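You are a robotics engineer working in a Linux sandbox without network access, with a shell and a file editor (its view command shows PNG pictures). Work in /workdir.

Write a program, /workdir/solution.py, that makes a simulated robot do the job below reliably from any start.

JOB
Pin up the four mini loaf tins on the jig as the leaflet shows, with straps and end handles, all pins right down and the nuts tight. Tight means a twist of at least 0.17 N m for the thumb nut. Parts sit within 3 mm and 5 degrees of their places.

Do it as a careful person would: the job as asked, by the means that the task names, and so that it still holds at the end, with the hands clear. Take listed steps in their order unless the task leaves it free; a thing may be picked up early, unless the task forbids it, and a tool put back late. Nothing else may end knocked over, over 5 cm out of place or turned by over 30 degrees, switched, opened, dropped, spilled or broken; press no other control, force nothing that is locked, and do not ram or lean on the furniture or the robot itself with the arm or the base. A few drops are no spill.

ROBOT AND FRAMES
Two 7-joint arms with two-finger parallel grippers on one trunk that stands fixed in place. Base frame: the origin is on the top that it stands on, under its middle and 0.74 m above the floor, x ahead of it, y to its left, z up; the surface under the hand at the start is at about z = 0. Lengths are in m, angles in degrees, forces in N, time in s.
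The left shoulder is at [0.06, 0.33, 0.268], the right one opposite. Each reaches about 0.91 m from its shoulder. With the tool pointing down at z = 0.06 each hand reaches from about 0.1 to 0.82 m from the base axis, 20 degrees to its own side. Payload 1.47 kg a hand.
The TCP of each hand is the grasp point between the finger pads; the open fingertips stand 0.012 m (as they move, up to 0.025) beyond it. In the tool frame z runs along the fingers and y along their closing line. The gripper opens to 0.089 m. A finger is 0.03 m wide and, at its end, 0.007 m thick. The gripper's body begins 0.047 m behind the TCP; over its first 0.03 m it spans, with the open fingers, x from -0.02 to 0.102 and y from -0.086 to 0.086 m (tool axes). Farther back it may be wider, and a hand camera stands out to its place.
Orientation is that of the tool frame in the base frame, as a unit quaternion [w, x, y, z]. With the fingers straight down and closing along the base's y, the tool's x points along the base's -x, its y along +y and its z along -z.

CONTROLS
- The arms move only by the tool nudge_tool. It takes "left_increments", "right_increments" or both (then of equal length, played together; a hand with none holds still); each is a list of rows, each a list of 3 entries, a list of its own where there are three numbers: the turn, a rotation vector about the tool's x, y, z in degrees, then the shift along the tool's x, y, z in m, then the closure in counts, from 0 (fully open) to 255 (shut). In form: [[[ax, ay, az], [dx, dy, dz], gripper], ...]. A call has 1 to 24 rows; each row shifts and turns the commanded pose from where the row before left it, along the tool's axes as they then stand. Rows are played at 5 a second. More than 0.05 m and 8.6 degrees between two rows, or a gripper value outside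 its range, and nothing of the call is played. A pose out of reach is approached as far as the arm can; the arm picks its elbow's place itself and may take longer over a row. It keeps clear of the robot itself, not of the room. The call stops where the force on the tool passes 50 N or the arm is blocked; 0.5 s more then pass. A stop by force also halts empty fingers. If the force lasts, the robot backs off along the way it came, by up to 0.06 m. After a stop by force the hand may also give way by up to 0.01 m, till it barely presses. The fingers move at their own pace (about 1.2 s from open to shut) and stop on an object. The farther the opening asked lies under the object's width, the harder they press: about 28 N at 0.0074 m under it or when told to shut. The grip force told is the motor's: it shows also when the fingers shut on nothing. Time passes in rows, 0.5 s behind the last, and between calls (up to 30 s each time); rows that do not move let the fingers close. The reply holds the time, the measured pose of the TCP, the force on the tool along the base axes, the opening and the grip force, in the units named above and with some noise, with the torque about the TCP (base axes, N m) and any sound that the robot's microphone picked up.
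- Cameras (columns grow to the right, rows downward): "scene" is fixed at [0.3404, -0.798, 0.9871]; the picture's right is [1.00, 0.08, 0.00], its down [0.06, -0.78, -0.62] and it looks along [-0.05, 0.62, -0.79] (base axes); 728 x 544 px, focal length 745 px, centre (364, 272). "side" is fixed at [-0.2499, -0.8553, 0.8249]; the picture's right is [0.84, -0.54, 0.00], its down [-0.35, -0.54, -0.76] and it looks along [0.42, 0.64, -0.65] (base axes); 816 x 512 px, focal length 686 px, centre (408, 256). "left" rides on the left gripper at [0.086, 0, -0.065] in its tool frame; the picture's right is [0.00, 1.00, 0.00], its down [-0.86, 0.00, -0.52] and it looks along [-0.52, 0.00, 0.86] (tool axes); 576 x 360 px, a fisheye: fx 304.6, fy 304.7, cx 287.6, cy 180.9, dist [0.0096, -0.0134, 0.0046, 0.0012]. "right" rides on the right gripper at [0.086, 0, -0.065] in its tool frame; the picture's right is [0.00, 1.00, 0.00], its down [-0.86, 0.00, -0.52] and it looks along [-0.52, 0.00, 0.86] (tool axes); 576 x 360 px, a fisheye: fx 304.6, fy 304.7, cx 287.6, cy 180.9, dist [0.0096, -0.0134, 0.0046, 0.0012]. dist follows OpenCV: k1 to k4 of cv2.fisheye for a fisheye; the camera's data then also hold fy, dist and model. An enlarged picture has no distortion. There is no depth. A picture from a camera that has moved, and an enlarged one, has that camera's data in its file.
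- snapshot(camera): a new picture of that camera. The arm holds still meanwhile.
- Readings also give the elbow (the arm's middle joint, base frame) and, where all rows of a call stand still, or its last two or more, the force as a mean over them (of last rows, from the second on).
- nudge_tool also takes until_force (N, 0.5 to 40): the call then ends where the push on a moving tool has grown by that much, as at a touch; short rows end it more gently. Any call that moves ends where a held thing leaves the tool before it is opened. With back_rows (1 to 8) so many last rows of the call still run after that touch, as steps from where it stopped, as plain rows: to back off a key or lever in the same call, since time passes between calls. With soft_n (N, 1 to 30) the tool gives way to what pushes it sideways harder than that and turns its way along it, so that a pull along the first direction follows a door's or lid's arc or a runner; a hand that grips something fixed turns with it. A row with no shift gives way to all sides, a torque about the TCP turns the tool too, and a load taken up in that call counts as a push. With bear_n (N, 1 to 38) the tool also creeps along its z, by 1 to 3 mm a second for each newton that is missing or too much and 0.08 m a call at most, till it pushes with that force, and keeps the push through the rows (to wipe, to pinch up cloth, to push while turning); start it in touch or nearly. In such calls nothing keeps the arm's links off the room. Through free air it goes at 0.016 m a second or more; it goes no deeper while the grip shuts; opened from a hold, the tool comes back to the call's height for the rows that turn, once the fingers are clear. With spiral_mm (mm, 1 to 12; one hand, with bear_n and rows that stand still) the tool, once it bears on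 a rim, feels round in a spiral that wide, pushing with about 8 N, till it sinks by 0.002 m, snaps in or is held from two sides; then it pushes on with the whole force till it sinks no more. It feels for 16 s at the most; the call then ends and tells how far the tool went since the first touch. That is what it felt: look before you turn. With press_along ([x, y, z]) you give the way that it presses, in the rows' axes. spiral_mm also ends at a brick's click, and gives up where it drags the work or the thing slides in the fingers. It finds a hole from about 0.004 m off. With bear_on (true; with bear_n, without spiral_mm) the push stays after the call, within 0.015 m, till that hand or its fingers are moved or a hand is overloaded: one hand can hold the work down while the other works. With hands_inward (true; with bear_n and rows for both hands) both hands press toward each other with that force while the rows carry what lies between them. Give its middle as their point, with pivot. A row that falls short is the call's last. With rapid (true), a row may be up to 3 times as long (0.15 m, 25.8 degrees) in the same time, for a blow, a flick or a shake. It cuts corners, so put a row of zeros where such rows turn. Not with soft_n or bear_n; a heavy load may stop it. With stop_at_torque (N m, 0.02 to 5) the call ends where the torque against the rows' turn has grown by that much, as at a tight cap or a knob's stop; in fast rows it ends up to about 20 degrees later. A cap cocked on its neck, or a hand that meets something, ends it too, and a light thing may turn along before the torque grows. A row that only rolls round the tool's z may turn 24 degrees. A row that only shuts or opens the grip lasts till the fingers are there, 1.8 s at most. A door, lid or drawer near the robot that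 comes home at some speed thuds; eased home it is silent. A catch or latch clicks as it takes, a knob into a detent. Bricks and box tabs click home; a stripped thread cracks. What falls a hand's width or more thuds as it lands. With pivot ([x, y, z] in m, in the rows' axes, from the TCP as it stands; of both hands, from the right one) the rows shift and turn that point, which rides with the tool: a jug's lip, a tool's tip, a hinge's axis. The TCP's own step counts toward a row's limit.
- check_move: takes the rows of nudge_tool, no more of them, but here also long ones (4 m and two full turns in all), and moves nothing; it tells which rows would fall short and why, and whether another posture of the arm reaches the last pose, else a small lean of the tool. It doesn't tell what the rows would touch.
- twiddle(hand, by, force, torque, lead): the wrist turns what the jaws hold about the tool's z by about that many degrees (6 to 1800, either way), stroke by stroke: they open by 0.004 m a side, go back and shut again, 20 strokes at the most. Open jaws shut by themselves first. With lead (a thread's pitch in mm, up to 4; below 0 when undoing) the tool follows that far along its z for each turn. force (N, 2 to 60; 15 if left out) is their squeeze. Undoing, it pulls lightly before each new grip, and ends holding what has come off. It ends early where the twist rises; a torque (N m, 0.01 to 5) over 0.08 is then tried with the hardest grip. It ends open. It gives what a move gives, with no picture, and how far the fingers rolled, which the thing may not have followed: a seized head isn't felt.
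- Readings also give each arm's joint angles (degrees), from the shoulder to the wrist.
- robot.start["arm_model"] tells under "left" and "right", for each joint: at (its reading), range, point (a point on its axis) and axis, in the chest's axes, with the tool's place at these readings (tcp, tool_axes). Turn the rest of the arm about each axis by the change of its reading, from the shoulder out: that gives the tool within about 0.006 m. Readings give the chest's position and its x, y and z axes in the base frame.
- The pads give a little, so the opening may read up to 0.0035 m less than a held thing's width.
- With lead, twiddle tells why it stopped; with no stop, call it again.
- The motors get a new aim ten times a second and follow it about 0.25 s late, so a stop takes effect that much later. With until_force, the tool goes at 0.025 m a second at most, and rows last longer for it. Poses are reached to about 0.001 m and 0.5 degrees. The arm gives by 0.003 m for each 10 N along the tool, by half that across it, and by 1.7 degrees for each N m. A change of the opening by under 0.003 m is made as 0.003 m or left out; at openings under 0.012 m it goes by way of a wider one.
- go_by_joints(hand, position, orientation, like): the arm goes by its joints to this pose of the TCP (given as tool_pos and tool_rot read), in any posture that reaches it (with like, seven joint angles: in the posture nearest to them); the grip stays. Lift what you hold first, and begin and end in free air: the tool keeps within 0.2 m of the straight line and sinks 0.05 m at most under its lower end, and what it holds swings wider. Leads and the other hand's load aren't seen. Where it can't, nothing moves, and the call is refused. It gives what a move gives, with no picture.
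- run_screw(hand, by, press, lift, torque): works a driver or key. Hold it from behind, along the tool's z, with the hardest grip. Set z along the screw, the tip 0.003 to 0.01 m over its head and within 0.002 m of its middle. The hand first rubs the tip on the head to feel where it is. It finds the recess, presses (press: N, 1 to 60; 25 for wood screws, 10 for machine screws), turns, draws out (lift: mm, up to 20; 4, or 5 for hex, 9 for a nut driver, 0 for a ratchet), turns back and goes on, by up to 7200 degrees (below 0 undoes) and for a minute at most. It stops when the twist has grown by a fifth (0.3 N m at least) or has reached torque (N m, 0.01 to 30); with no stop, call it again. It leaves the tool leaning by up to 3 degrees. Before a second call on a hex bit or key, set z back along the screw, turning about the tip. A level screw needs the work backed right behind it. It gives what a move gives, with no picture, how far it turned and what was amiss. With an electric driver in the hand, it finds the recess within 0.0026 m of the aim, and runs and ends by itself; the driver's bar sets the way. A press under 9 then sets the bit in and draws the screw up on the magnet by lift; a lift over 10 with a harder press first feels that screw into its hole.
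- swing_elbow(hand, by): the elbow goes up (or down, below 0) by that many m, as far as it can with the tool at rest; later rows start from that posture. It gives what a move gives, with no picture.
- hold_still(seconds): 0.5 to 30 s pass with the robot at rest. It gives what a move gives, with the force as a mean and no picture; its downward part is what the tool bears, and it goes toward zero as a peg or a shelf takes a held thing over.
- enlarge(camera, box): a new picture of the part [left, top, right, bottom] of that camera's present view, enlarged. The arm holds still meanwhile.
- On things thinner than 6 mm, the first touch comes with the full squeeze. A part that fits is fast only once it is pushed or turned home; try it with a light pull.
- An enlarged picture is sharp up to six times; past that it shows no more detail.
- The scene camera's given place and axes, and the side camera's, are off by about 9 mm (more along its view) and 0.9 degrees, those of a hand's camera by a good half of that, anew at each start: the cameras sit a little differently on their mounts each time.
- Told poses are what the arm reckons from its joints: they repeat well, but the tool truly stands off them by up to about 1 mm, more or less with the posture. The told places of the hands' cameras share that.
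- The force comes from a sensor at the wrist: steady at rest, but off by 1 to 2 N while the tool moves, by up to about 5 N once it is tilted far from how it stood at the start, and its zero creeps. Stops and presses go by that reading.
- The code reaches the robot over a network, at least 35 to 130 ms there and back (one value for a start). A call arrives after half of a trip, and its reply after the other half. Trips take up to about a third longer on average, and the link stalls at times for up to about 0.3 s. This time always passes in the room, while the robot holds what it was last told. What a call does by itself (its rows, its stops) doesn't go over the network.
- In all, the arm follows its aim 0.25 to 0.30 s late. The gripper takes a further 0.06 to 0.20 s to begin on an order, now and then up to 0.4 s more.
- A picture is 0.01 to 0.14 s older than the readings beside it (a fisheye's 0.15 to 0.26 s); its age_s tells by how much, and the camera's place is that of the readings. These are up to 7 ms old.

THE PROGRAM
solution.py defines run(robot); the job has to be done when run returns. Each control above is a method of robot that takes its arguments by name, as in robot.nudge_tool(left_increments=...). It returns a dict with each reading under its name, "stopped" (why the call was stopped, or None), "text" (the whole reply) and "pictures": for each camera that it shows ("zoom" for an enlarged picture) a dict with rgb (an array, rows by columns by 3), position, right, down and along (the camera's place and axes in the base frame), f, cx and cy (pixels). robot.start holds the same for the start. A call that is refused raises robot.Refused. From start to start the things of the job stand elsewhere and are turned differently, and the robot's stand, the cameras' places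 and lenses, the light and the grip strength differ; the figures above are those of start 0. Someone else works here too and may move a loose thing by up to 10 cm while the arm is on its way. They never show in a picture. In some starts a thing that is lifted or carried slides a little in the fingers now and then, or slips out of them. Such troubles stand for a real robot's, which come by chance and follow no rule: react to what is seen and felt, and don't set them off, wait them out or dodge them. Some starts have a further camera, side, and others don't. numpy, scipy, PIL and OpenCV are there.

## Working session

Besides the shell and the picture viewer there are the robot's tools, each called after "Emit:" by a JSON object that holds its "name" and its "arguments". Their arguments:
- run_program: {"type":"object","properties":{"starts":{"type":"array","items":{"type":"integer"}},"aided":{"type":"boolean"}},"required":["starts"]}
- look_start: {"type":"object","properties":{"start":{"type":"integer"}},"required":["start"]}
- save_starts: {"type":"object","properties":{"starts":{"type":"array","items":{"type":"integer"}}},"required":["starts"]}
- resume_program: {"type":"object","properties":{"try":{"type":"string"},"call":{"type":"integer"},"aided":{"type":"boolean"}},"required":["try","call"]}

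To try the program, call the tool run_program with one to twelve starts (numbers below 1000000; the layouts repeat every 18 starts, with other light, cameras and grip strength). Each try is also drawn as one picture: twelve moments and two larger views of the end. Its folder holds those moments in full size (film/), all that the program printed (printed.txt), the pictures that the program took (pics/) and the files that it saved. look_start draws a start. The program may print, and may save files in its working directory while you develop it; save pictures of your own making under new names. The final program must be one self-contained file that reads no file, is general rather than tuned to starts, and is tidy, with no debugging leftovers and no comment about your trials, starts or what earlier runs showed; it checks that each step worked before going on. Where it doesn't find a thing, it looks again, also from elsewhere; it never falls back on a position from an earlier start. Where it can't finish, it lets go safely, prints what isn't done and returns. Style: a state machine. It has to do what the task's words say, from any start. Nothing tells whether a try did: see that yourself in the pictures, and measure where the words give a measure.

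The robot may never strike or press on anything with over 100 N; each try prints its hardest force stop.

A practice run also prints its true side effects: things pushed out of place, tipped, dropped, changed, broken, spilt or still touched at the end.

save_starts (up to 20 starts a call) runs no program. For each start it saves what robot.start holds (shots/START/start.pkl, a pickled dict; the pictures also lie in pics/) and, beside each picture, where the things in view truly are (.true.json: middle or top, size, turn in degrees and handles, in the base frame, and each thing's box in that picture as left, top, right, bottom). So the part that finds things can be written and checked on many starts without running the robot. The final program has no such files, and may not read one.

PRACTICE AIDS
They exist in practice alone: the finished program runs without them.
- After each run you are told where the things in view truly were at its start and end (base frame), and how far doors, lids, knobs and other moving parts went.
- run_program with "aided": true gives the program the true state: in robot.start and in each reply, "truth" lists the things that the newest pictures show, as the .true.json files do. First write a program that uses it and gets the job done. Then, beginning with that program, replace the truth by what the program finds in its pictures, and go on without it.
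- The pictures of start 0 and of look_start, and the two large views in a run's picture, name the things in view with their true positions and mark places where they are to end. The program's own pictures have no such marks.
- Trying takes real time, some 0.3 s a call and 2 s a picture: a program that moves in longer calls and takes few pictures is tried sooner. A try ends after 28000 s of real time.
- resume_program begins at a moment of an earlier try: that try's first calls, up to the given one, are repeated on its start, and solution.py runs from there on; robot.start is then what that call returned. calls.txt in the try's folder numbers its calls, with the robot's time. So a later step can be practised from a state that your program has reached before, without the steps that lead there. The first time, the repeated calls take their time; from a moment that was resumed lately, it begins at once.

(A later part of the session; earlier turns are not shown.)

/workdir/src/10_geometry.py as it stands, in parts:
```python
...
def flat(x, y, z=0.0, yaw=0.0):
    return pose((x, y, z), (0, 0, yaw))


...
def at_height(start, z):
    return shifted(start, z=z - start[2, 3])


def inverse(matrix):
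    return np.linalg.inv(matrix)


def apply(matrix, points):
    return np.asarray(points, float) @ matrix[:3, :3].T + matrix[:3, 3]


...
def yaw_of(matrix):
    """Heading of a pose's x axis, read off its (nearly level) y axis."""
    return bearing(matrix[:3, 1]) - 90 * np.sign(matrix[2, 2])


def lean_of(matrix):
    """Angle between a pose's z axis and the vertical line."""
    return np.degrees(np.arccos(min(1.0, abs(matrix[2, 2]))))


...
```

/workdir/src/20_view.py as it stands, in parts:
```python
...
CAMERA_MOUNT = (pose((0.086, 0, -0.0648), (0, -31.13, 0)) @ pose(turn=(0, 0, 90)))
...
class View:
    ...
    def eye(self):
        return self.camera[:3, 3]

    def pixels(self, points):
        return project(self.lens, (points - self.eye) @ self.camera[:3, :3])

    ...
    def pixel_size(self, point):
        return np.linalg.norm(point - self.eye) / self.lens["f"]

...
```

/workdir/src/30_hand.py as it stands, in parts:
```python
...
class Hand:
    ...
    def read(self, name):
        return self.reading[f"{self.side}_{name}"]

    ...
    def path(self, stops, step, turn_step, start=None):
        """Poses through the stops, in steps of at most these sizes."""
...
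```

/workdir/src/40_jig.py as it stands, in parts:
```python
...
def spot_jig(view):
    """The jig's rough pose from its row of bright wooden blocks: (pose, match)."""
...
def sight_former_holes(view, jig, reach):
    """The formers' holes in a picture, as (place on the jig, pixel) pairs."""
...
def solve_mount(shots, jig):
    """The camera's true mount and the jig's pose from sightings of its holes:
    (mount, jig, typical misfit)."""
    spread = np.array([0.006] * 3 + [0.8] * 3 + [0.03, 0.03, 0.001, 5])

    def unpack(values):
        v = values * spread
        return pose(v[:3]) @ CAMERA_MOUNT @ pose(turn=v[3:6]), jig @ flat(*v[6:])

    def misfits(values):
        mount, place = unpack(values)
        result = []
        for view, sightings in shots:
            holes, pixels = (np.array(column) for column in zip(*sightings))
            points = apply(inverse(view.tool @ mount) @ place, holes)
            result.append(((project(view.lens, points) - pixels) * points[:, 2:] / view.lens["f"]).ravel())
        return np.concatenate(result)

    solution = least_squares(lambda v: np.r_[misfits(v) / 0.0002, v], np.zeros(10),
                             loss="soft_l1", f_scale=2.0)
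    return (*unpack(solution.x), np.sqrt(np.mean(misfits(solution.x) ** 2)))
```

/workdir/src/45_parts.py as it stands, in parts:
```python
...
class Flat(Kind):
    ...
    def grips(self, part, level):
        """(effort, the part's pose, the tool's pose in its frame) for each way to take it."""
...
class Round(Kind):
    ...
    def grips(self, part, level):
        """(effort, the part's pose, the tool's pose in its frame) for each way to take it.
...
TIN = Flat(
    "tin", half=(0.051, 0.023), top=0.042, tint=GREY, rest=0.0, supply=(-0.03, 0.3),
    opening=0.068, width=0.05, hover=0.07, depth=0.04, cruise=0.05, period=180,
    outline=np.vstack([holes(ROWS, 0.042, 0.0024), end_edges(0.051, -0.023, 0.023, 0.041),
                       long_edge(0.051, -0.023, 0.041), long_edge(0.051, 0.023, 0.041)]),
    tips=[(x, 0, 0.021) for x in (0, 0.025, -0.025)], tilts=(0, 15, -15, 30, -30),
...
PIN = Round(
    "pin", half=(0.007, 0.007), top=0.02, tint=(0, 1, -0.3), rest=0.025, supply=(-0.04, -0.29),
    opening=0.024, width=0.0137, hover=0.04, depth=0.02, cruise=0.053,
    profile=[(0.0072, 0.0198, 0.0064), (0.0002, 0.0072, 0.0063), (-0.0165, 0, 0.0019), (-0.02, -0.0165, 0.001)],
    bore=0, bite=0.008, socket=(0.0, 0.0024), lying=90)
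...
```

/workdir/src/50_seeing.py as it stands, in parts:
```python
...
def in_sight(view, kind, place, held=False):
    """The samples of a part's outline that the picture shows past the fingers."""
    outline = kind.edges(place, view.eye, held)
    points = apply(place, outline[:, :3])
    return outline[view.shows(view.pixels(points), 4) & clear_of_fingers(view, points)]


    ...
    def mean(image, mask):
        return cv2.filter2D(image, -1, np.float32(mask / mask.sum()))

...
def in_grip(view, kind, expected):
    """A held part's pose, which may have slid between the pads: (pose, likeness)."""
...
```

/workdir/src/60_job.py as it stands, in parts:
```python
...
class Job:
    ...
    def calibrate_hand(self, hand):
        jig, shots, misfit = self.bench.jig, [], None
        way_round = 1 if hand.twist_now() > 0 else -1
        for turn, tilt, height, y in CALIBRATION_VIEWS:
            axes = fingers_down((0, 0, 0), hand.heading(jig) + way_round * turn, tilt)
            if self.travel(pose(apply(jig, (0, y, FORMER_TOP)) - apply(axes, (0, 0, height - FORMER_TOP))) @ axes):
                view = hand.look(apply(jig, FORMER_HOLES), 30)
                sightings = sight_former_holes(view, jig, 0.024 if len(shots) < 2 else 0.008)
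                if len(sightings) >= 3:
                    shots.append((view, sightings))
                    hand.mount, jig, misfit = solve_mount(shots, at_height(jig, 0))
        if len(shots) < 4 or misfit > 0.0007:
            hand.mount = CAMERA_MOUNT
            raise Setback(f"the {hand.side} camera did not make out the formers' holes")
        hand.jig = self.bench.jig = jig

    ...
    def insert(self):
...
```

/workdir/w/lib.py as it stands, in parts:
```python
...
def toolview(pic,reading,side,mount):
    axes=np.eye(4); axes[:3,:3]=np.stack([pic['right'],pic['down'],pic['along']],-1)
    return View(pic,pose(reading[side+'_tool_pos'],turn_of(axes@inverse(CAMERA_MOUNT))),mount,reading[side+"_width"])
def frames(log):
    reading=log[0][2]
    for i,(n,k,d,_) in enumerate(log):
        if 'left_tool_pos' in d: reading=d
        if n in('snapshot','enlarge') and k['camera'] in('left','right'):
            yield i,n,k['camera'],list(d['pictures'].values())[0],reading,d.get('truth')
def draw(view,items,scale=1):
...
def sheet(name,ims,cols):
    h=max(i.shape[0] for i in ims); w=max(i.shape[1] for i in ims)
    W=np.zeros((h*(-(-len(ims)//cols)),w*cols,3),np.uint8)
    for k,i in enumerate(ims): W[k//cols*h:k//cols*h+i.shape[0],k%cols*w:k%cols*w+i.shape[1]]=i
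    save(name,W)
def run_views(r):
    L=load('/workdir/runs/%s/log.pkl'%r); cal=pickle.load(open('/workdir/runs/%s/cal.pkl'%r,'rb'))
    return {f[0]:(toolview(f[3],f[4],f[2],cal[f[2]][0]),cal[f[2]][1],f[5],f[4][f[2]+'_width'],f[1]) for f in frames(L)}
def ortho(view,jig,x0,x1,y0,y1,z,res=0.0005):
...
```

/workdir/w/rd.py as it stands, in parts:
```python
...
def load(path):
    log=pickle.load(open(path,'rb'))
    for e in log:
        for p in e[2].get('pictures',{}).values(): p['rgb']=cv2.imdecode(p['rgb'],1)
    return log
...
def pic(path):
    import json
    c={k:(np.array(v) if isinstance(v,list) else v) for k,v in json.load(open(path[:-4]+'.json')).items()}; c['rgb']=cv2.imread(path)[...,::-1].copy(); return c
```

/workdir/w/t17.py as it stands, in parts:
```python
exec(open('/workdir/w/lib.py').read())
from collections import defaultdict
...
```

View /workdir/runs/015_start12/film/04_212s.png

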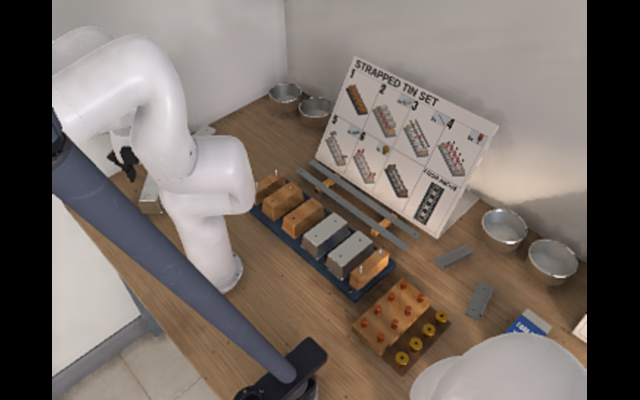

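```bash
cd /workdir && cat > w/t18.py <<'E'
import sys; sys.path.insert(0,'w')
from lib import *
V=run_views('015_start12')
print([ (k,v[4]) for k,v in V.items() if k<180])
ims=[V[k][0].lens['rgb'] for k in (73,126,169)]
sheet('w/a.png',ims,2)
E
python3 w/t18.py; cat w/rd.py
```

```text
[(5, 'snapshot'), (9, 'enlarge'), (12, 'enlarge'), (15, 'enlarge'), (18, 'enlarge'), (21, 'enlarge'), (24, 'enlarge'), (27, 'snapshot'), (31, 'enlarge'), (34, 'enlarge'), (37, 'enlarge'), (40, 'enlarge'), (43, 'enlarge'), (46, 'enlarge'), (49, 'snapshot'), (51, 'snapshot'), (55, 'enlarge'), (58, 'enlarge'), (61, 'enlarge'), (64, 'enlarge'), (67, 'enlarge'), (70, 'enlarge'), (73, 'snapshot'), (77, 'enlarge'), (85, 'enlarge'), (91, 'enlarge'), (95, 'enlarge'), (103, 'enlarge'), (109, 'enlarge'), (119, 'enlarge'), (126, 'snapshot'), (134, 'snapshot'), (140, 'enlarge'), (149, 'enlarge'), (155, 'enlarge'), (160, 'enlarge'), (170, 'snapshot'), (171, 'enlarge'), (172, 'enlarge'), (173, 'enlarge'), (174, 'enlarge'), (175, 'enlarge'), (176, 'enlarge'), (177, 'enlarge')]
import pickle, numpy as np, cv2
from scipy.spatial.transform import Rotation as Rot
np.set_printoptions(precision=4,suppress=True,linewidth=200)
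def q2R(q): return Rot.from_quat([q[1],q[2],q[3],q[0]]).as_matrix()
def load(path):
    log=pickle.load(open(path,'rb'))
    for e in log:
        for p in e[2].get('pictures',{}).values(): p['rgb']=cv2.imdecode(p['rgb'],1)
    return log
def proj(c,P,dr=(0,0,0),dt=(0,0,0)):
    C=Rot.from_matrix(np.array([c['right'],c['down'],c['along']]).T).as_matrix()
    Mnom=Rot.from_euler('zxy',[90,0,-31.13],degrees=True).as_matrix()
    pos=c['position']+C@Mnom.T@np.array(dt); C=C@Rot.from_rotvec(dr,degrees=True).as_matrix()
    q=(P-pos)@C
    if c.get('model')=='fisheye':
        r=np.hypot(q[...,0],q[...,1]); th=np.arctan2(r,q[...,2]); k=c['dist']
        d=th*(1+k[0]*th**2+k[1]*th**4+k[2]*th**6+k[3]*th**8)/np.maximum(r,1e-9)
        return np.stack([c['f']*q[...,0]*d+c['cx'],c['fy']*q[...,1]*d+c['cy']],-1)
    return np.stack([c['f']*q[...,0]/q[...,2]+c['cx'],c['f']*q[...,1]/q[...,2]+c['cy']],-1)
def ortho(c,x0,x1,y0,y1,z,res,grid=0.05,**k):
    X,Y=np.meshgrid(np.arange(x0,x1,res),np.arange(y1,y0,-res))
    uv=proj(c,np.stack([X,Y,np.full_like(X,z)],-1),**k).astype(np.float32)
    im=cv2.remap(c['rgb'],uv[...,0],uv[...,1],cv2.INTER_LINEAR)
    if grid:
        for x in np.arange(np.ceil(x0/grid)*grid,x1,grid):
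            u=int(round((x-x0)/res)); im[::4,min(u,im.shape[1]-1)]=(0,255,0); cv2.putText(im,'%.3g'%round(x,4),(u+2,10),0,0.35,(255,255,0))
        for y in np.arange(np.ceil(y0/grid)*grid,y1,grid):
            v=int(round((y1-y)/res)); im[min(v,im.shape[0]-1),::4]=(0,255,0); cv2.putText(im,'%.3g'%round(y,4),(2,v-2),0,0.35,(255,255,0))
    return im
def save(n,im): cv2.imwrite(n,np.ascontiguousarray(im[...,::-1]))
def pic(path):
    import json
    c={k:(np.array(v) if isinstance(v,list) else v) for k,v in json.load(open(path[:-4]+'.json')).items()}; c['rgb']=cv2.imread(path)[...,::-1].copy(); return cTraceback (most recent call last):
  File "/workdir/w/t18.py", line 5, in <module>
    ims=[V[k][0].lens['rgb'] for k in (73,126,169)]
         ~^^^
KeyError: 169
```

```bash
cd /workdir && cat > w/t18.py <<'E'
import sys; sys.path.insert(0,'w')
from lib import *
V=run_views('015_start12')
ims=[ortho(V[k][0],V[k][1],-0.4,0.4,0.2,0.7,0,0.0013) for k in (73,126,134,170)]
sheet('w/a.png',ims,4)
E
python3 w/t18.py
```

```text
(no output)
```

View /workdir/w/a.png

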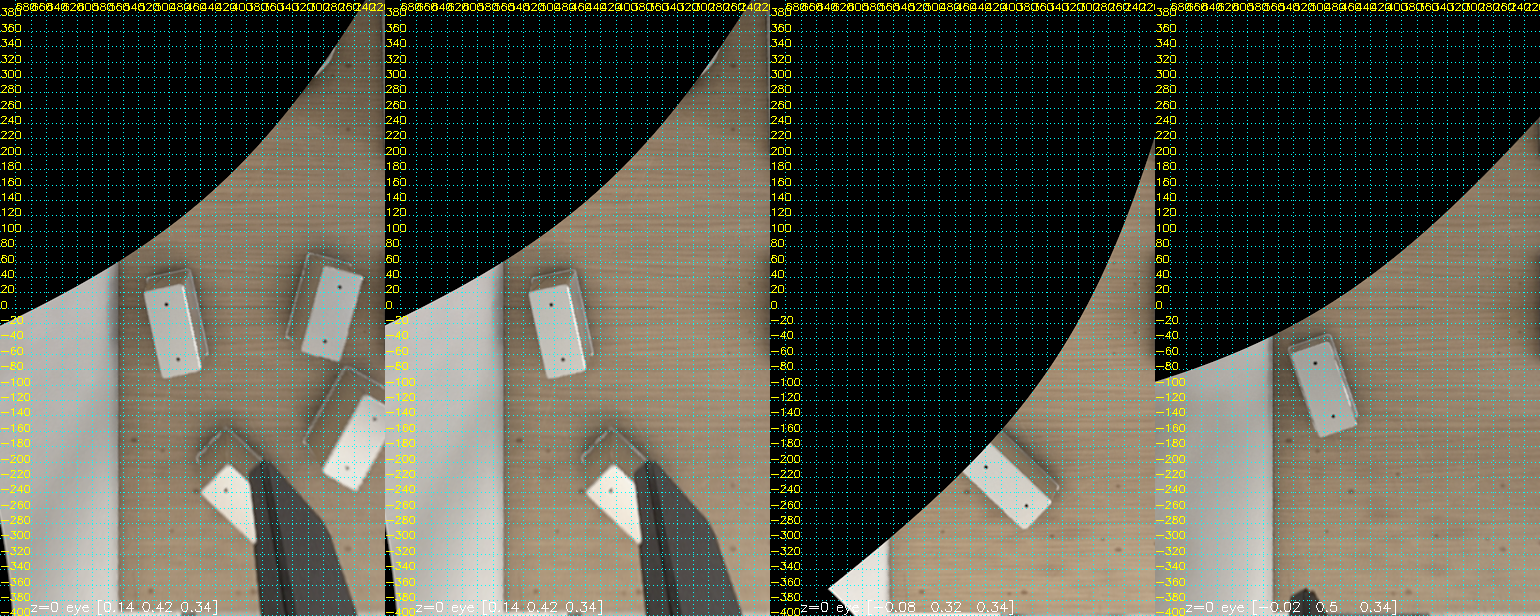

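```bash
cd /workdir && sed -E "s/\['stops so far.*//; s/; the commanded pose.*//" runs/015_start12/out.txt | grep -v "None $" | cut -c1-200 | sed -n 75,150p
```

```text
      #177 spot (-0.096 0.482 z0 l0 y19)
 254.9 #177 approach 
      #177 to_seat 10 errands [('l', 3.5), ('l', 3.6), ('l', 3.8)]
      #182 look 0.96 d [ 0.1  0.4 -0. ] (-0.096 0.482 z-0 l0 y19) 
 269.0 #183 grasp left part (-0.096 0.482 z-0 l0 y19) facing 199 lean -15 cost 3.53 -> seat 0 -15 
 275.0 #186 carry w 0.0503 f 26.0
      #190 in_grip 0.27 d [-0.9 -0.1 -4.4] [ 0.1  5.5 -0.3] 
 284.8 #190 recover !!!!!!!! the tin was not made out between the fingers
 287.0 #192 carry w 0.0481 f 25.6
      #195 in_grip 0.27 d [-0.9 -0.1 -4.4] [ 0.1  5.5 -0.3] 
 288.8 #195 recover !!!!!!!! the tin was not made out between the fingers
 291.0 #197 carry w 0.0481 f 25.8
      #200 in_grip 0.28 d [-0.9 -0.1 -4.4] [ 0.1  5.5 -0.2] 
 292.8 #200 recover !!!!!!!! the tin was not made out between the fingers
 294.9 #202 carry w 0.0481 f 25.1
      #204 nudge_tool {} [0.3066, 0.3958, 0.1381] F [-0.4, 0.1, -0.5] w 0.0 stopped in row 6 (left hand): the held thing left the tool
 296.9 #204 recover !!!!!!!! the left arm did not get there (stopped in row 6 (left hand): the held thing left the tool
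 301.0 #207 search 
      #230 spot 
 305.2 #230 search 
 305.2 #230 search 
      #240 spot (-0.070 0.106 z-6 l23 y-188)
 319.6 #240 approach 
      #240 to_seat 27 errands [('l', 0.3), ('l', 0.3), ('l', 0.5)]
      #245 look 0.19 d [-2.2  7.5  3.8] (-0.071 0.114 z-0 l20 y-185) 
 330.0 #245 recover !!!!!!!! the tin was no longer where it had been seen
 332.2 #246 search 
      #272 spot 
 336.1 #272 search 
      #295 spot 
 355.4 #295 search 
 355.4 #295 search 
      #305 spot (-0.069 0.105 z-8 l25 y-186)
 371.7 #305 approach 
      #305 to_seat 28 errands [('l', 0.3), ('l', 0.5), ('l', 0.7)]
      #310 look 0.17 d [17.   7.9 27.9] (-0.056 0.114 z15 l30 y-182) 
 382.5 #310 recover !!!!!!!! the tin was no longer where it had been seen
 384.8 #311 search 
      #339 spot 
 388.7 #339 search 
      #364 spot 
 408.9 #364 search 
      #389 spot 
 428.8 #389 search 
      #399 spot (-0.069 0.105 z-9 l25 y-186)
 446.7 #399 approach 
      #399 to_seat 28 errands [('l', 0.3), ('l', 0.5), ('l', 0.7)]
      #404 look 0.13 d [ 1.5 18.   9.2] (-0.052 0.111 z16 l15 y-185) 
 457.3 #404 recover !!!!!!!! the tin was no longer where it had been seen
 459.6 #405 search 
      #431 spot (-0.006 -0.185 z-8 l41 y90)
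 462.6 #431 approach 
      #431 to_seat 12 errands [('l', 0.8), ('l', 1.2), ('l', 1.3)]
      #436 look 0.26 d [ 41.7 -63.6  34.3] (0.022 -0.220 z24 l20 y12) 
 485.0 #436 recover !!!!!!!! the tin was no longer where it had been seen
 487.3 #437 search 
      #461 spot (-0.323 -0.025 z1 l33 y-263) (-0.326 -0.402 z-2 l33 y78)
 493.4 #461 approach 
      #461 to_seat 60 errands [('l', 3.0), ('l', 3.2), ('l', 3.3)]
         no way (room) <genexpr> l [0.3  0.37 0.06] f0 l0
      #466 look 0.18 d [-38.7 -13.4   2.9] (-0.339 -0.402 z-0 l20 y80) 
 515.0 #466 recover !!!!!!!! the tin was no longer where it had been seen
 517.0 #467 search 
         no way (arm) travel l [-0.05 -0.19  0.26] f218 l0
         no way (arm) travel l [-0.   -0.15  0.27] f263 l15
         no way (arm) travel l [ 0.   -0.15  0.27] f218 l15
         no way (arm) travel l [ 0.06 -0.16  0.26] f-7 l0
         no way (arm) travel l [-0.01 -0.15  0.27] f-52 l15
         no way (arm) travel l [ 0.   -0.15  0.27] f173 l15
         no way (arm) travel l [-0.01 -0.15  0.27] f-7 l15
      #489 spot 
 524.4 #489 approach 
      #489 to_seat 30 errands [('l', 3.3), ('l', 3.3), ('l', 3.7)]
         no way (arm) way_in l [-0.02  0.2   0.06] f-83 l33
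         no way (arm) way_in l [-0.03  0.22  0.06] f-83 l33
         no way (arm) way_in l [-0.03  0.22  0.06] f-83 l-34
```

```bash
cd /workdir && cat > w/t18.py <<'E'
import sys; sys.path.insert(0,'w')
from lib import *
V=run_views('015_start12')
ims=[cv2.resize(V[k][0].lens['rgb'],(576,400)) for k in (182,190,200)]
ims+=[V[k][0].lens['rgb'] for k in sorted(V) if V[k][4]=='snapshot' and 205<k<260][:3]
sheet('w/a.png',ims,3)
L=load('runs/015_start12/log.pkl')
for i in range(183,206):
    n,k,d,_=L[i]
    if 'left_tool_pos' in d: print(i,n,len(k.get('left_increments',[])),d['t'],d['left_tool_pos'],d['left_wrist_force'],d['left_width'],d['left_grip_force'],str(d['stopped'])[:40])
E
python3 w/t18.py
```

```text
bash:  5753 Killed                     python3 w/t18.py
```

View /workdir/w/a.png

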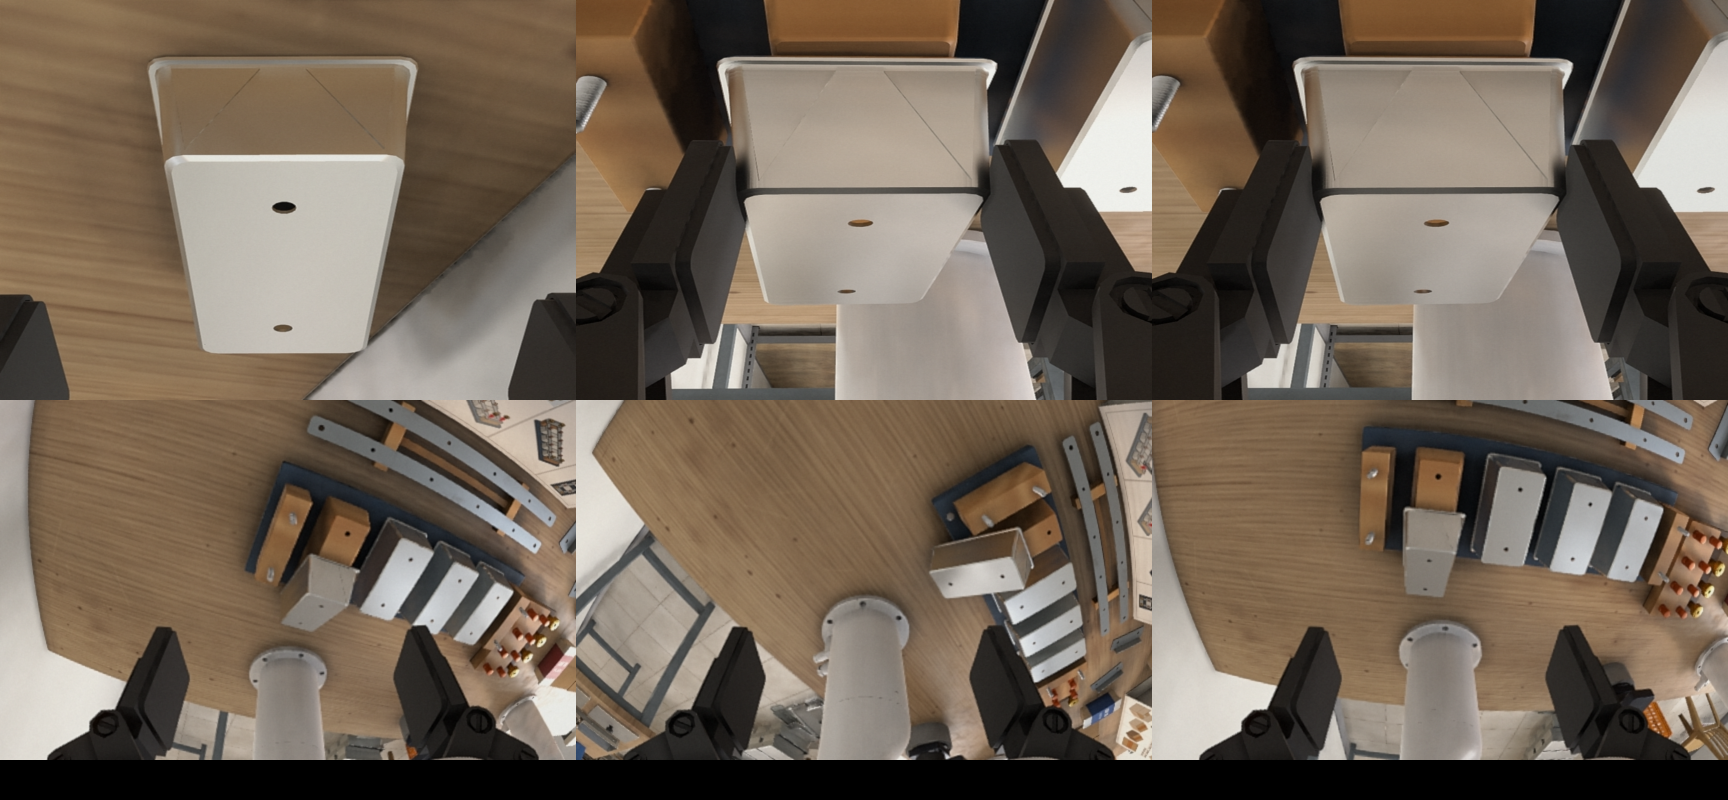

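```bash
cd /workdir && python3 - <<'E'
s=open('w/lib.py').read()
s=s.replace('''def run_views(r):
    L=load('/workdir/runs/%s/log.pkl'%r); cal=pickle.load(open('/workdir/runs/%s/cal.pkl'%r,'rb'))
    return {f[0]:(toolview(f[3],f[4],f[2],cal[f[2]][0]),cal[f[2]][1],f[5],f[4][f[2]+'_width'],f[1]) for f in frames(L)}''','''def rawlog(r): return pickle.load(open('/workdir/runs/%s/log.pkl'%r,'rb'))
class Views(dict):
    def __getitem__(s,k):
        f,cal=dict.__getitem__(s,k); pic=dict(f[3]); pic['rgb']=cv2.imdecode(pic['rgb'],1)
        return (toolview(pic,f[4],f[2],cal[f[2]][0]),cal[f[2]][1],f[5],f[4][f[2]+'_width'],f[1])
    def kind(s,k): return dict.__getitem__(s,k)[0][1]
def run_views(r):
    L=rawlog(r)
    try: cal=pickle.load(open('/workdir/runs/%s/cal.pkl'%r,'rb'))
    except Exception: cal={s:(CAMERA_MOUNT,None) for s in('left','right')}
    V=Views({f[0]:(f,cal) for f in frames(L)}); V.log=L
    return V''')
open('w/lib.py','w').write(s)
E
cat > w/t18.py <<'E'
import sys; sys.path.insert(0,'w')
from lib import *
V=run_views('015_start12')
L=V.log
for i in range(183,206):
    n,k,d,_=L[i]
    if 'left_tool_pos' in d: print(i,n,len(k.get('left_increments',[])),d['t'],d['left_tool_pos'],d['left_wrist_force'],d['left_width'],d['left_grip_force'],str(d['stopped'])[:40])
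ims=[cv2.resize(V[k][0].lens['rgb'],(480,300)) for k in (5,9,12,15,18,21,24,27,49,51,55,58)]
sheet('w/a.png',ims,4)
for k in (5,27,49,51):
    j,m=spot_jig(V[k][0]); print(k,j[:3,3],yaw_of(j),m)
E
python3 w/t18.py
```

```text
183 nudge_tool 1 269.0 [0.1639, 0.7192, 0.088] [0.1, 0.0, 0.1] 0.0684 0.1 None
184 nudge_tool 9 271.4 [0.1748, 0.7228, 0.0475] [0.0, -0.3, -0.1] 0.0684 0.2 None
185 nudge_tool 1 273.4 [0.1747, 0.7226, 0.0474] [0.0, -0.3, 0.2] 0.0503 26.5 None
186 nudge_tool 5 275.0 [0.1738, 0.7222, 0.0977] [-0.1, -0.1, -0.7] 0.0503 26.0 None
188 nudge_tool 24 280.6 [0.1798, 0.547, 0.098] [-0.2, 0.1, -0.6] 0.0503 26.3 None
189 nudge_tool 18 284.8 [0.3313, 0.3675, 0.1148] [0.5, -1.7, -0.4] 0.0481 25.3 None
191 nudge_tool 1 286.0 [0.3309, 0.3675, 0.1147] [0.5, -1.8, -0.5] 0.0481 26.2 None
192 nudge_tool 2 287.0 [0.3307, 0.368, 0.1294] [-0.1, 0.3, -0.8] 0.0481 25.6 None
194 nudge_tool 5 288.8 [0.3306, 0.3665, 0.1145] [-0.1, 0.1, -0.7] 0.0481 25.7 None
196 nudge_tool 1 289.9 [0.3307, 0.3665, 0.1145] [0.0, 0.2, -0.7] 0.0481 25.5 None
197 nudge_tool 2 291.0 [0.3305, 0.367, 0.129] [0.0, 0.1, -0.9] 0.0481 25.8 None
199 nudge_tool 5 292.8 [0.3306, 0.367, 0.1143] [-0.2, -0.2, 0.7] 0.0481 25.5 None
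201 nudge_tool 1 293.9 [0.3305, 0.367, 0.1143] [-0.1, -0.2, 0.8] 0.0481 25.5 None
202 nudge_tool 2 294.9 [0.3303, 0.3671, 0.1287] [0.0, 0.1, -1.1] 0.0481 25.1 None
204 nudge_tool 24 296.9 [0.3066, 0.3958, 0.1381] [-0.4, 0.1, -0.5] 0.0 1.6 stopped in row 6 (left hand): the held t
205 nudge_tool 1 297.8 [0.3069, 0.3954, 0.1383] [-0.2, 0.2, -0.2] 0.0 22.1 None
5 [0.3134 0.2531 0.    ] 0.0 0.60961145
27 [0.3122 0.2502 0.    ] 0.0 0.72456694
49 [0.3053 0.2569 0.    ] -4.0 0.48026744
51 [0.3144 0.247  0.    ] 0.0 0.6889318
```

View /workdir/w/a.png

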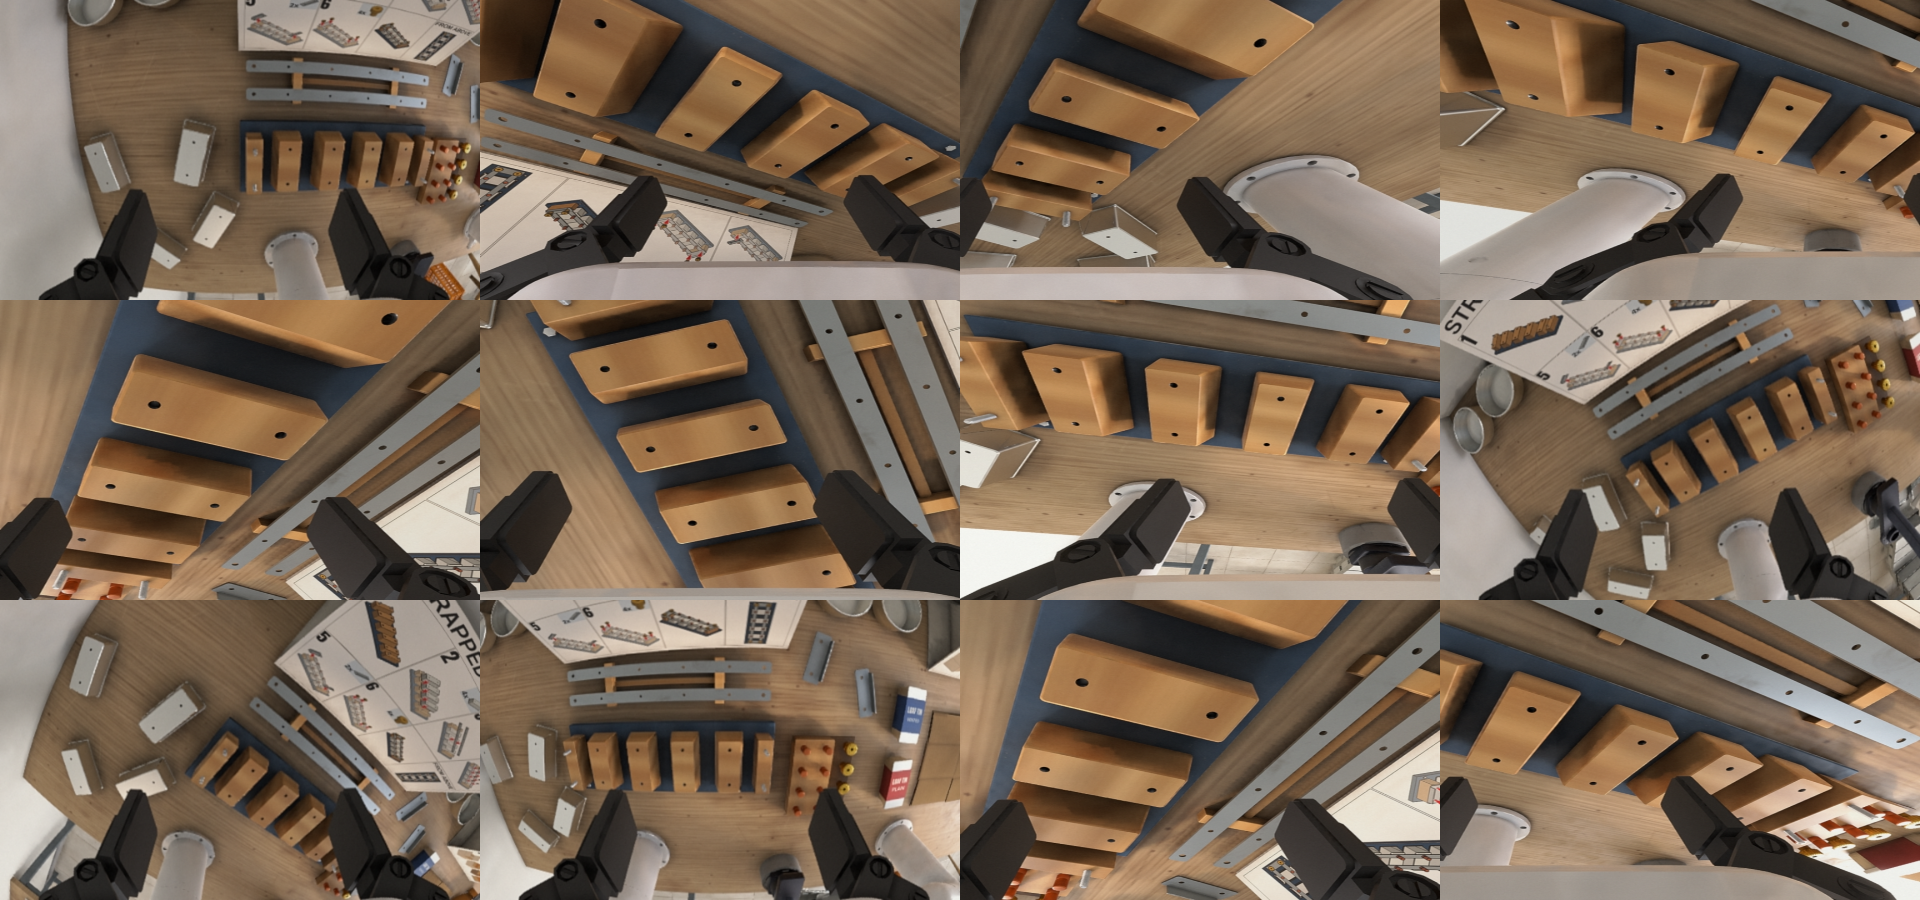

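```bash
cd /workdir && cat > w/t19.py <<'E'
import sys; sys.path.insert(0,'w')
from lib import *
def replay(run,snap,ids,verbose=True):
    L=rawlog(run); F={f[0]:f for f in frames(L)}
    def view(k,mount):
        f=F[k]; pic=dict(f[3]); pic['rgb']=cv2.imdecode(pic['rgb'],1); return toolview(pic,f[4],f[2],mount)
    mount=CAMERA_MOUNT
    jig,m=spot_jig(view(snap,mount)); print('spot',jig[:3,3],yaw_of(jig),m); shots=[]
    for k in ids:
        v=view(k,mount)
        s=sight_former_holes(v,jig,0.024 if len(shots)<2 else 0.008)
        d=[np.round((p-v.pixels(apply(jig,h)))*v.pixel_size(apply(jig,h))*1000).astype(int).tolist() for h,p in s]
        if len(s)>=3:
            shots.append((v,s)); mount,jig,mis=solve_mount(shots,at_height(jig,0))
            print(k,d,jig[:3,3],round(yaw_of(jig),2),round(mis*1000,2),(inverse(CAMERA_MOUNT)@mount)[:3,3])
        else: print(k,d)
replay('015_start12',5,(9,12,15,18,21,24))
replay('015_start12',27,(31,34,37,40,43,46))
replay('015_start12',51,(55,58,61,64,67,70))
E
python3 w/t19.py
```

```text
spot [0.3183 0.255  0.    ] 0.0 0.5541043
9 [[6, -31], [6, -26], [7, -22], [7, -22], [9, -21], [8, -20], [11, -24], [-17, 13]] [ 0.2999  0.2508 -0.0002] 0.1 9.57 [-0.0002  0.0042 -0.0055]
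12 [[2, -1], [1, -1], [1, -1], [1, -1], [2, -1]] [ 0.3001  0.2498 -0.0002] 0.05 7.54 [-0.001   0.0034 -0.0061]
15 [[-1, 0], [-1, 0], [0, 0], [0, 0], [-1, 0], [-1, 0], [-1, 0], [-2, 0]] [ 0.3     0.2499 -0.0001] 0.02 5.99 [-0.0013  0.0032 -0.0062]
18 [[0, 0], [0, 0], [0, 0], [0, 0], [0, 0], [0, 0], [0, 0]] [ 0.3     0.2499 -0.0002] -0.0 5.2 [-0.0013  0.0032 -0.0061]
21 [[0, -1], [0, 0], [0, -1], [0, 0], [0, 0], [0, 0], [0, 0]] [0.3    0.2499 0.0007] 0.06 4.67 [-0.0015  0.0035 -0.007 ]
24 [[0, 0], [0, -1], [1, 0], [0, 0], [-1, 0], [0, 0], [-1, 0], [-1, 0]] [0.3    0.2499 0.0005] 0.08 4.22 [-0.0017  0.0034 -0.0069]
spot [0.316 0.248 0.   ] 0.0 0.67562693
31 [[15, -20], [14, -19], [12, -15], [12, -15], [12, -17], [12, -16], [14, -19], [-15, 16]] [ 0.2973  0.2506 -0.0002] 0.18 9.69 [-0.0004  0.0048 -0.0069]
34 [[3, -6], [0, -3], [0, -4], [0, -4], [-1, -4]] [ 0.3003  0.2498 -0.0002] 0.06 7.65 [-0.0018  0.0038 -0.0062]
37 [[-1, 0], [0, 0], [-1, -1], [0, 0], [0, 0], [-1, 0], [-1, 0], [-1, 0]] [ 0.3001  0.25   -0.0002] 0.16 6.07 [-0.0015  0.0034 -0.0062]
40 [[0, 0], [0, 0], [0, 0], [0, 0], [0, 0], [0, 0], [0, 0]] [ 0.3001  0.25   -0.0002] 0.2 5.26 [-0.0014  0.0033 -0.0063]
43 [[1, -1], [1, 0], [1, -1], [1, -1], [0, -1], [1, 0], [1, -1]] [0.3001 0.25   0.0009] 0.06 4.72 [-0.0015  0.0039 -0.0073]
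46 [[-1, 0], [-1, 1], [0, 0], [-1, 0], [-1, 0], [-1, 0], [1, 0], [-1, 0]] [0.3001 0.25   0.0009] 0.02 4.26 [-0.0016  0.0041 -0.0073]
spot [0.3194 0.245  0.    ] 0.0 0.65250885
55 [[-15, -17], [-16, -15], [-15, -15], [-16, -15], [-15, -16]] [ 0.3032  0.2497 -0.0001] 0.2 0.16 [ 0.0005  0.0034 -0.0048]
58 [[-1, 4], [-1, 4], [1, 3], [0, 4], [3, 3], [2, 4]] [ 0.2999  0.2497 -0.0002] 0.13 0.19 [-0.0023  0.0034 -0.0064]
61 [[0, 1], [0, 0], [0, 0], [0, 0], [0, 0]] [ 0.3     0.2499 -0.0002] 0.03 0.17 [-0.0021  0.0028 -0.0062]
64 [[0, 0], [0, 0], [0, 0], [0, -1], [0, 0], [0, 0], [0, 0]] [ 0.2999  0.2499 -0.0002] 0.05 0.17 [-0.0021  0.003  -0.0063]
67 [[0, -1], [0, 0], [0, 0], [0, 0], [0, 0], [0, 0]] [0.2999 0.2499 0.0006] 0.08 0.16 [-0.0021  0.0034 -0.007 ]
70 [[0, 0], [0, 0], [0, 0], [0, 0], [0, 0], [0, 0], [0, 0]] [0.2999 0.2499 0.0007] 0.06 0.16 [-0.0021  0.0035 -0.0071]
```

```bash
cd /workdir && python3 - <<'E'
s=open('src/40_jig.py').read()
s=s.replace('''    solution = least_squares(lambda v: np.r_[misfits(v) / 0.0002, v], np.zeros(10),
                             loss="soft_l1", f_scale=2.0)
    return (*unpack(solution.x), np.sqrt(np.mean(misfits(solution.x) ** 2)))''','''    values = np.zeros(10)
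    for loss in ("soft_l1", "cauchy"):
        values = least_squares(lambda v: np.r_[misfits(v) / 0.0002, v], values, loss=loss, f_scale=3.0).x
    return (*unpack(values), np.percentile(abs(misfits(values)), 80))''')
open('src/40_jig.py','w').write(s)
s=open('src/60_job.py').read()
s=s.replace("0.024 if len(shots) < 2 else 0.008","(0.03, 0.016, 0.008)[min(len(shots), 2)]").replace("misfit > 0.0007","misfit > 0.0005")
open('src/60_job.py','w').write(s)
E
sed -i 's/0.024 if len(shots)<2 else 0.008/(0.03, 0.016, 0.008)[min(len(shots), 2)]/' w/t19.py; python3 w/t19.py | grep -E "^(24|46|70|9|31|55) "
grep -E "in_grip|grasp" runs/015_start2/out.txt | sed -n 13,24p | cut -c1-160
cat > w/t18.py <<'E'
import sys; sys.path.insert(0,'w')
from lib import *
V=run_views('015_start2')
ims=[]
for k in (254,):
    v=V[k][0]
    _,frame,grip=next(PIN.grips(flat(0,0,0.025),0.025))
    e=v.tool@inverse(grip)
    o=in_sight(v,PIN,e,True); print(np.unique(o[:,6],return_counts=True))
    f,s=in_grip(v,PIN,e); print(s)
    ims+=[v.lens['rgb'],draw(v,[(o,f,'',(0,255,0))])]
V=run_views('015_start12')
v=V[190][0]
g=[x for x in TIN.grips(np.eye(4),0)]
for eff,fr,grip in g:
    e=v.tool@inverse(grip)
    if lean_of(e)<3 and abs(e[0,3]-0.3)<0.005: break
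print(e)
f,s=in_grip(v,TIN,e); print(s)
ims+=[draw(v,[(TIN.outline,e,'',(255,0,0)),(TIN.outline,f,'',(0,255,0))])]
sheet('w/a.png',ims,3)
E
python3 w/t18.py
```

```text
9 [[6, -31], [6, -26], [7, -22], [7, -21], [9, -21], [8, -20], [11, -24], [-18, 13]] [ 0.3008  0.2522 -0.0002] 0.17 0.23 [-0.0003  0.0039 -0.0053]
24 [[0, 0], [0, -1], [1, 0], [0, 0], [-1, 0], [0, 0], [-1, 0], [0, 0]] [0.3001 0.25   0.0005] 0.13 0.32 [-0.0016  0.0034 -0.0069]
31 [[15, -20], [14, -18], [12, -16], [13, -15], [12, -16], [12, -16], [14, -19], [-14, 16]] [ 0.3004  0.2524 -0.0002] 0.21 0.16 [-0.0005  0.0039 -0.0056]
46 [[-1, 0], [0, 0], [0, 0], [0, 0], [-1, 0], [-1, 0], [0, 0], [0, 0]] [0.3002 0.2501 0.0007] 0.12 0.42 [-0.0016  0.0038 -0.0071]
55 [[-16, -17], [-16, -15], [-15, -15], [-16, -15], [-16, -15]] [ 0.3029  0.25   -0.0002] 0.07 0.22 [ 0.0005  0.0042 -0.0061]
70 [[0, 0], [0, 0], [0, 0], [0, 0], [0, 0], [0, 0], [0, 0]] [0.2998 0.2499 0.0007] 0.01 0.21 [-0.0017  0.0035 -0.0071]
 282.3 #248 grasp left part (-0.019 -0.256 z25 l0 y-225) facing -45 lean -0 cost 0.57 -> seat -45 0 
      #254 in_grip 0.00 d [ 0.4 -0.4 -0.8] [-0.6 -0.4 -0. ] 
      #259 in_grip 0.00 d [ 0.6 -0.5 -1. ] [-0.5 -0.5  0. ] 
      #264 in_grip 0.00 d [ 0.7 -0.5 -1. ] [-0.6 -0.5  0. ] 
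 326.5 #290 grasp left part (-0.019 -0.256 z25 l0 y-225) facing -45 lean -0 cost 0.57 -> seat -45 -0 
      #296 in_grip 0.00 d [ 0.7 -0.2 -1. ] [-0.5  0.  -0. ] 
      #301 in_grip 0.00 d [ 0.6 -0.2 -0.9] [-0.5 -0.1 -0. ] 
      #306 in_grip 0.00 d [ 0.7 -0.2 -1. ] [-0.5  0.   0. ] 
 371.0 #331 grasp left part (-0.019 -0.256 z25 l0 y-225) facing -45 lean 0 cost 0.57 -> seat -45 -0 
      #337 in_grip 0.00 d [ 1.   0.  -0.7] [-0.8 -0.5  0. ] 
      #342 in_grip 0.00 d [ 1.   0.  -0.7] [-0.9 -0.2  0. ] 
      #347 in_grip 0.00 d [ 1.1  0.  -0.8] [-0.9 -0.1  0. ] 
(array([0.5, 0.6, 1. ]), array([ 9, 16, 10]))
0.0
[[ 1.     -0.0062 -0.0004  0.2998]
 [ 0.0062  1.      0.0047  0.3671]
 [ 0.0003 -0.0047  1.      0.0676]
 [ 0.      0.      0.      1.    ]]
0.26735911831050696
```

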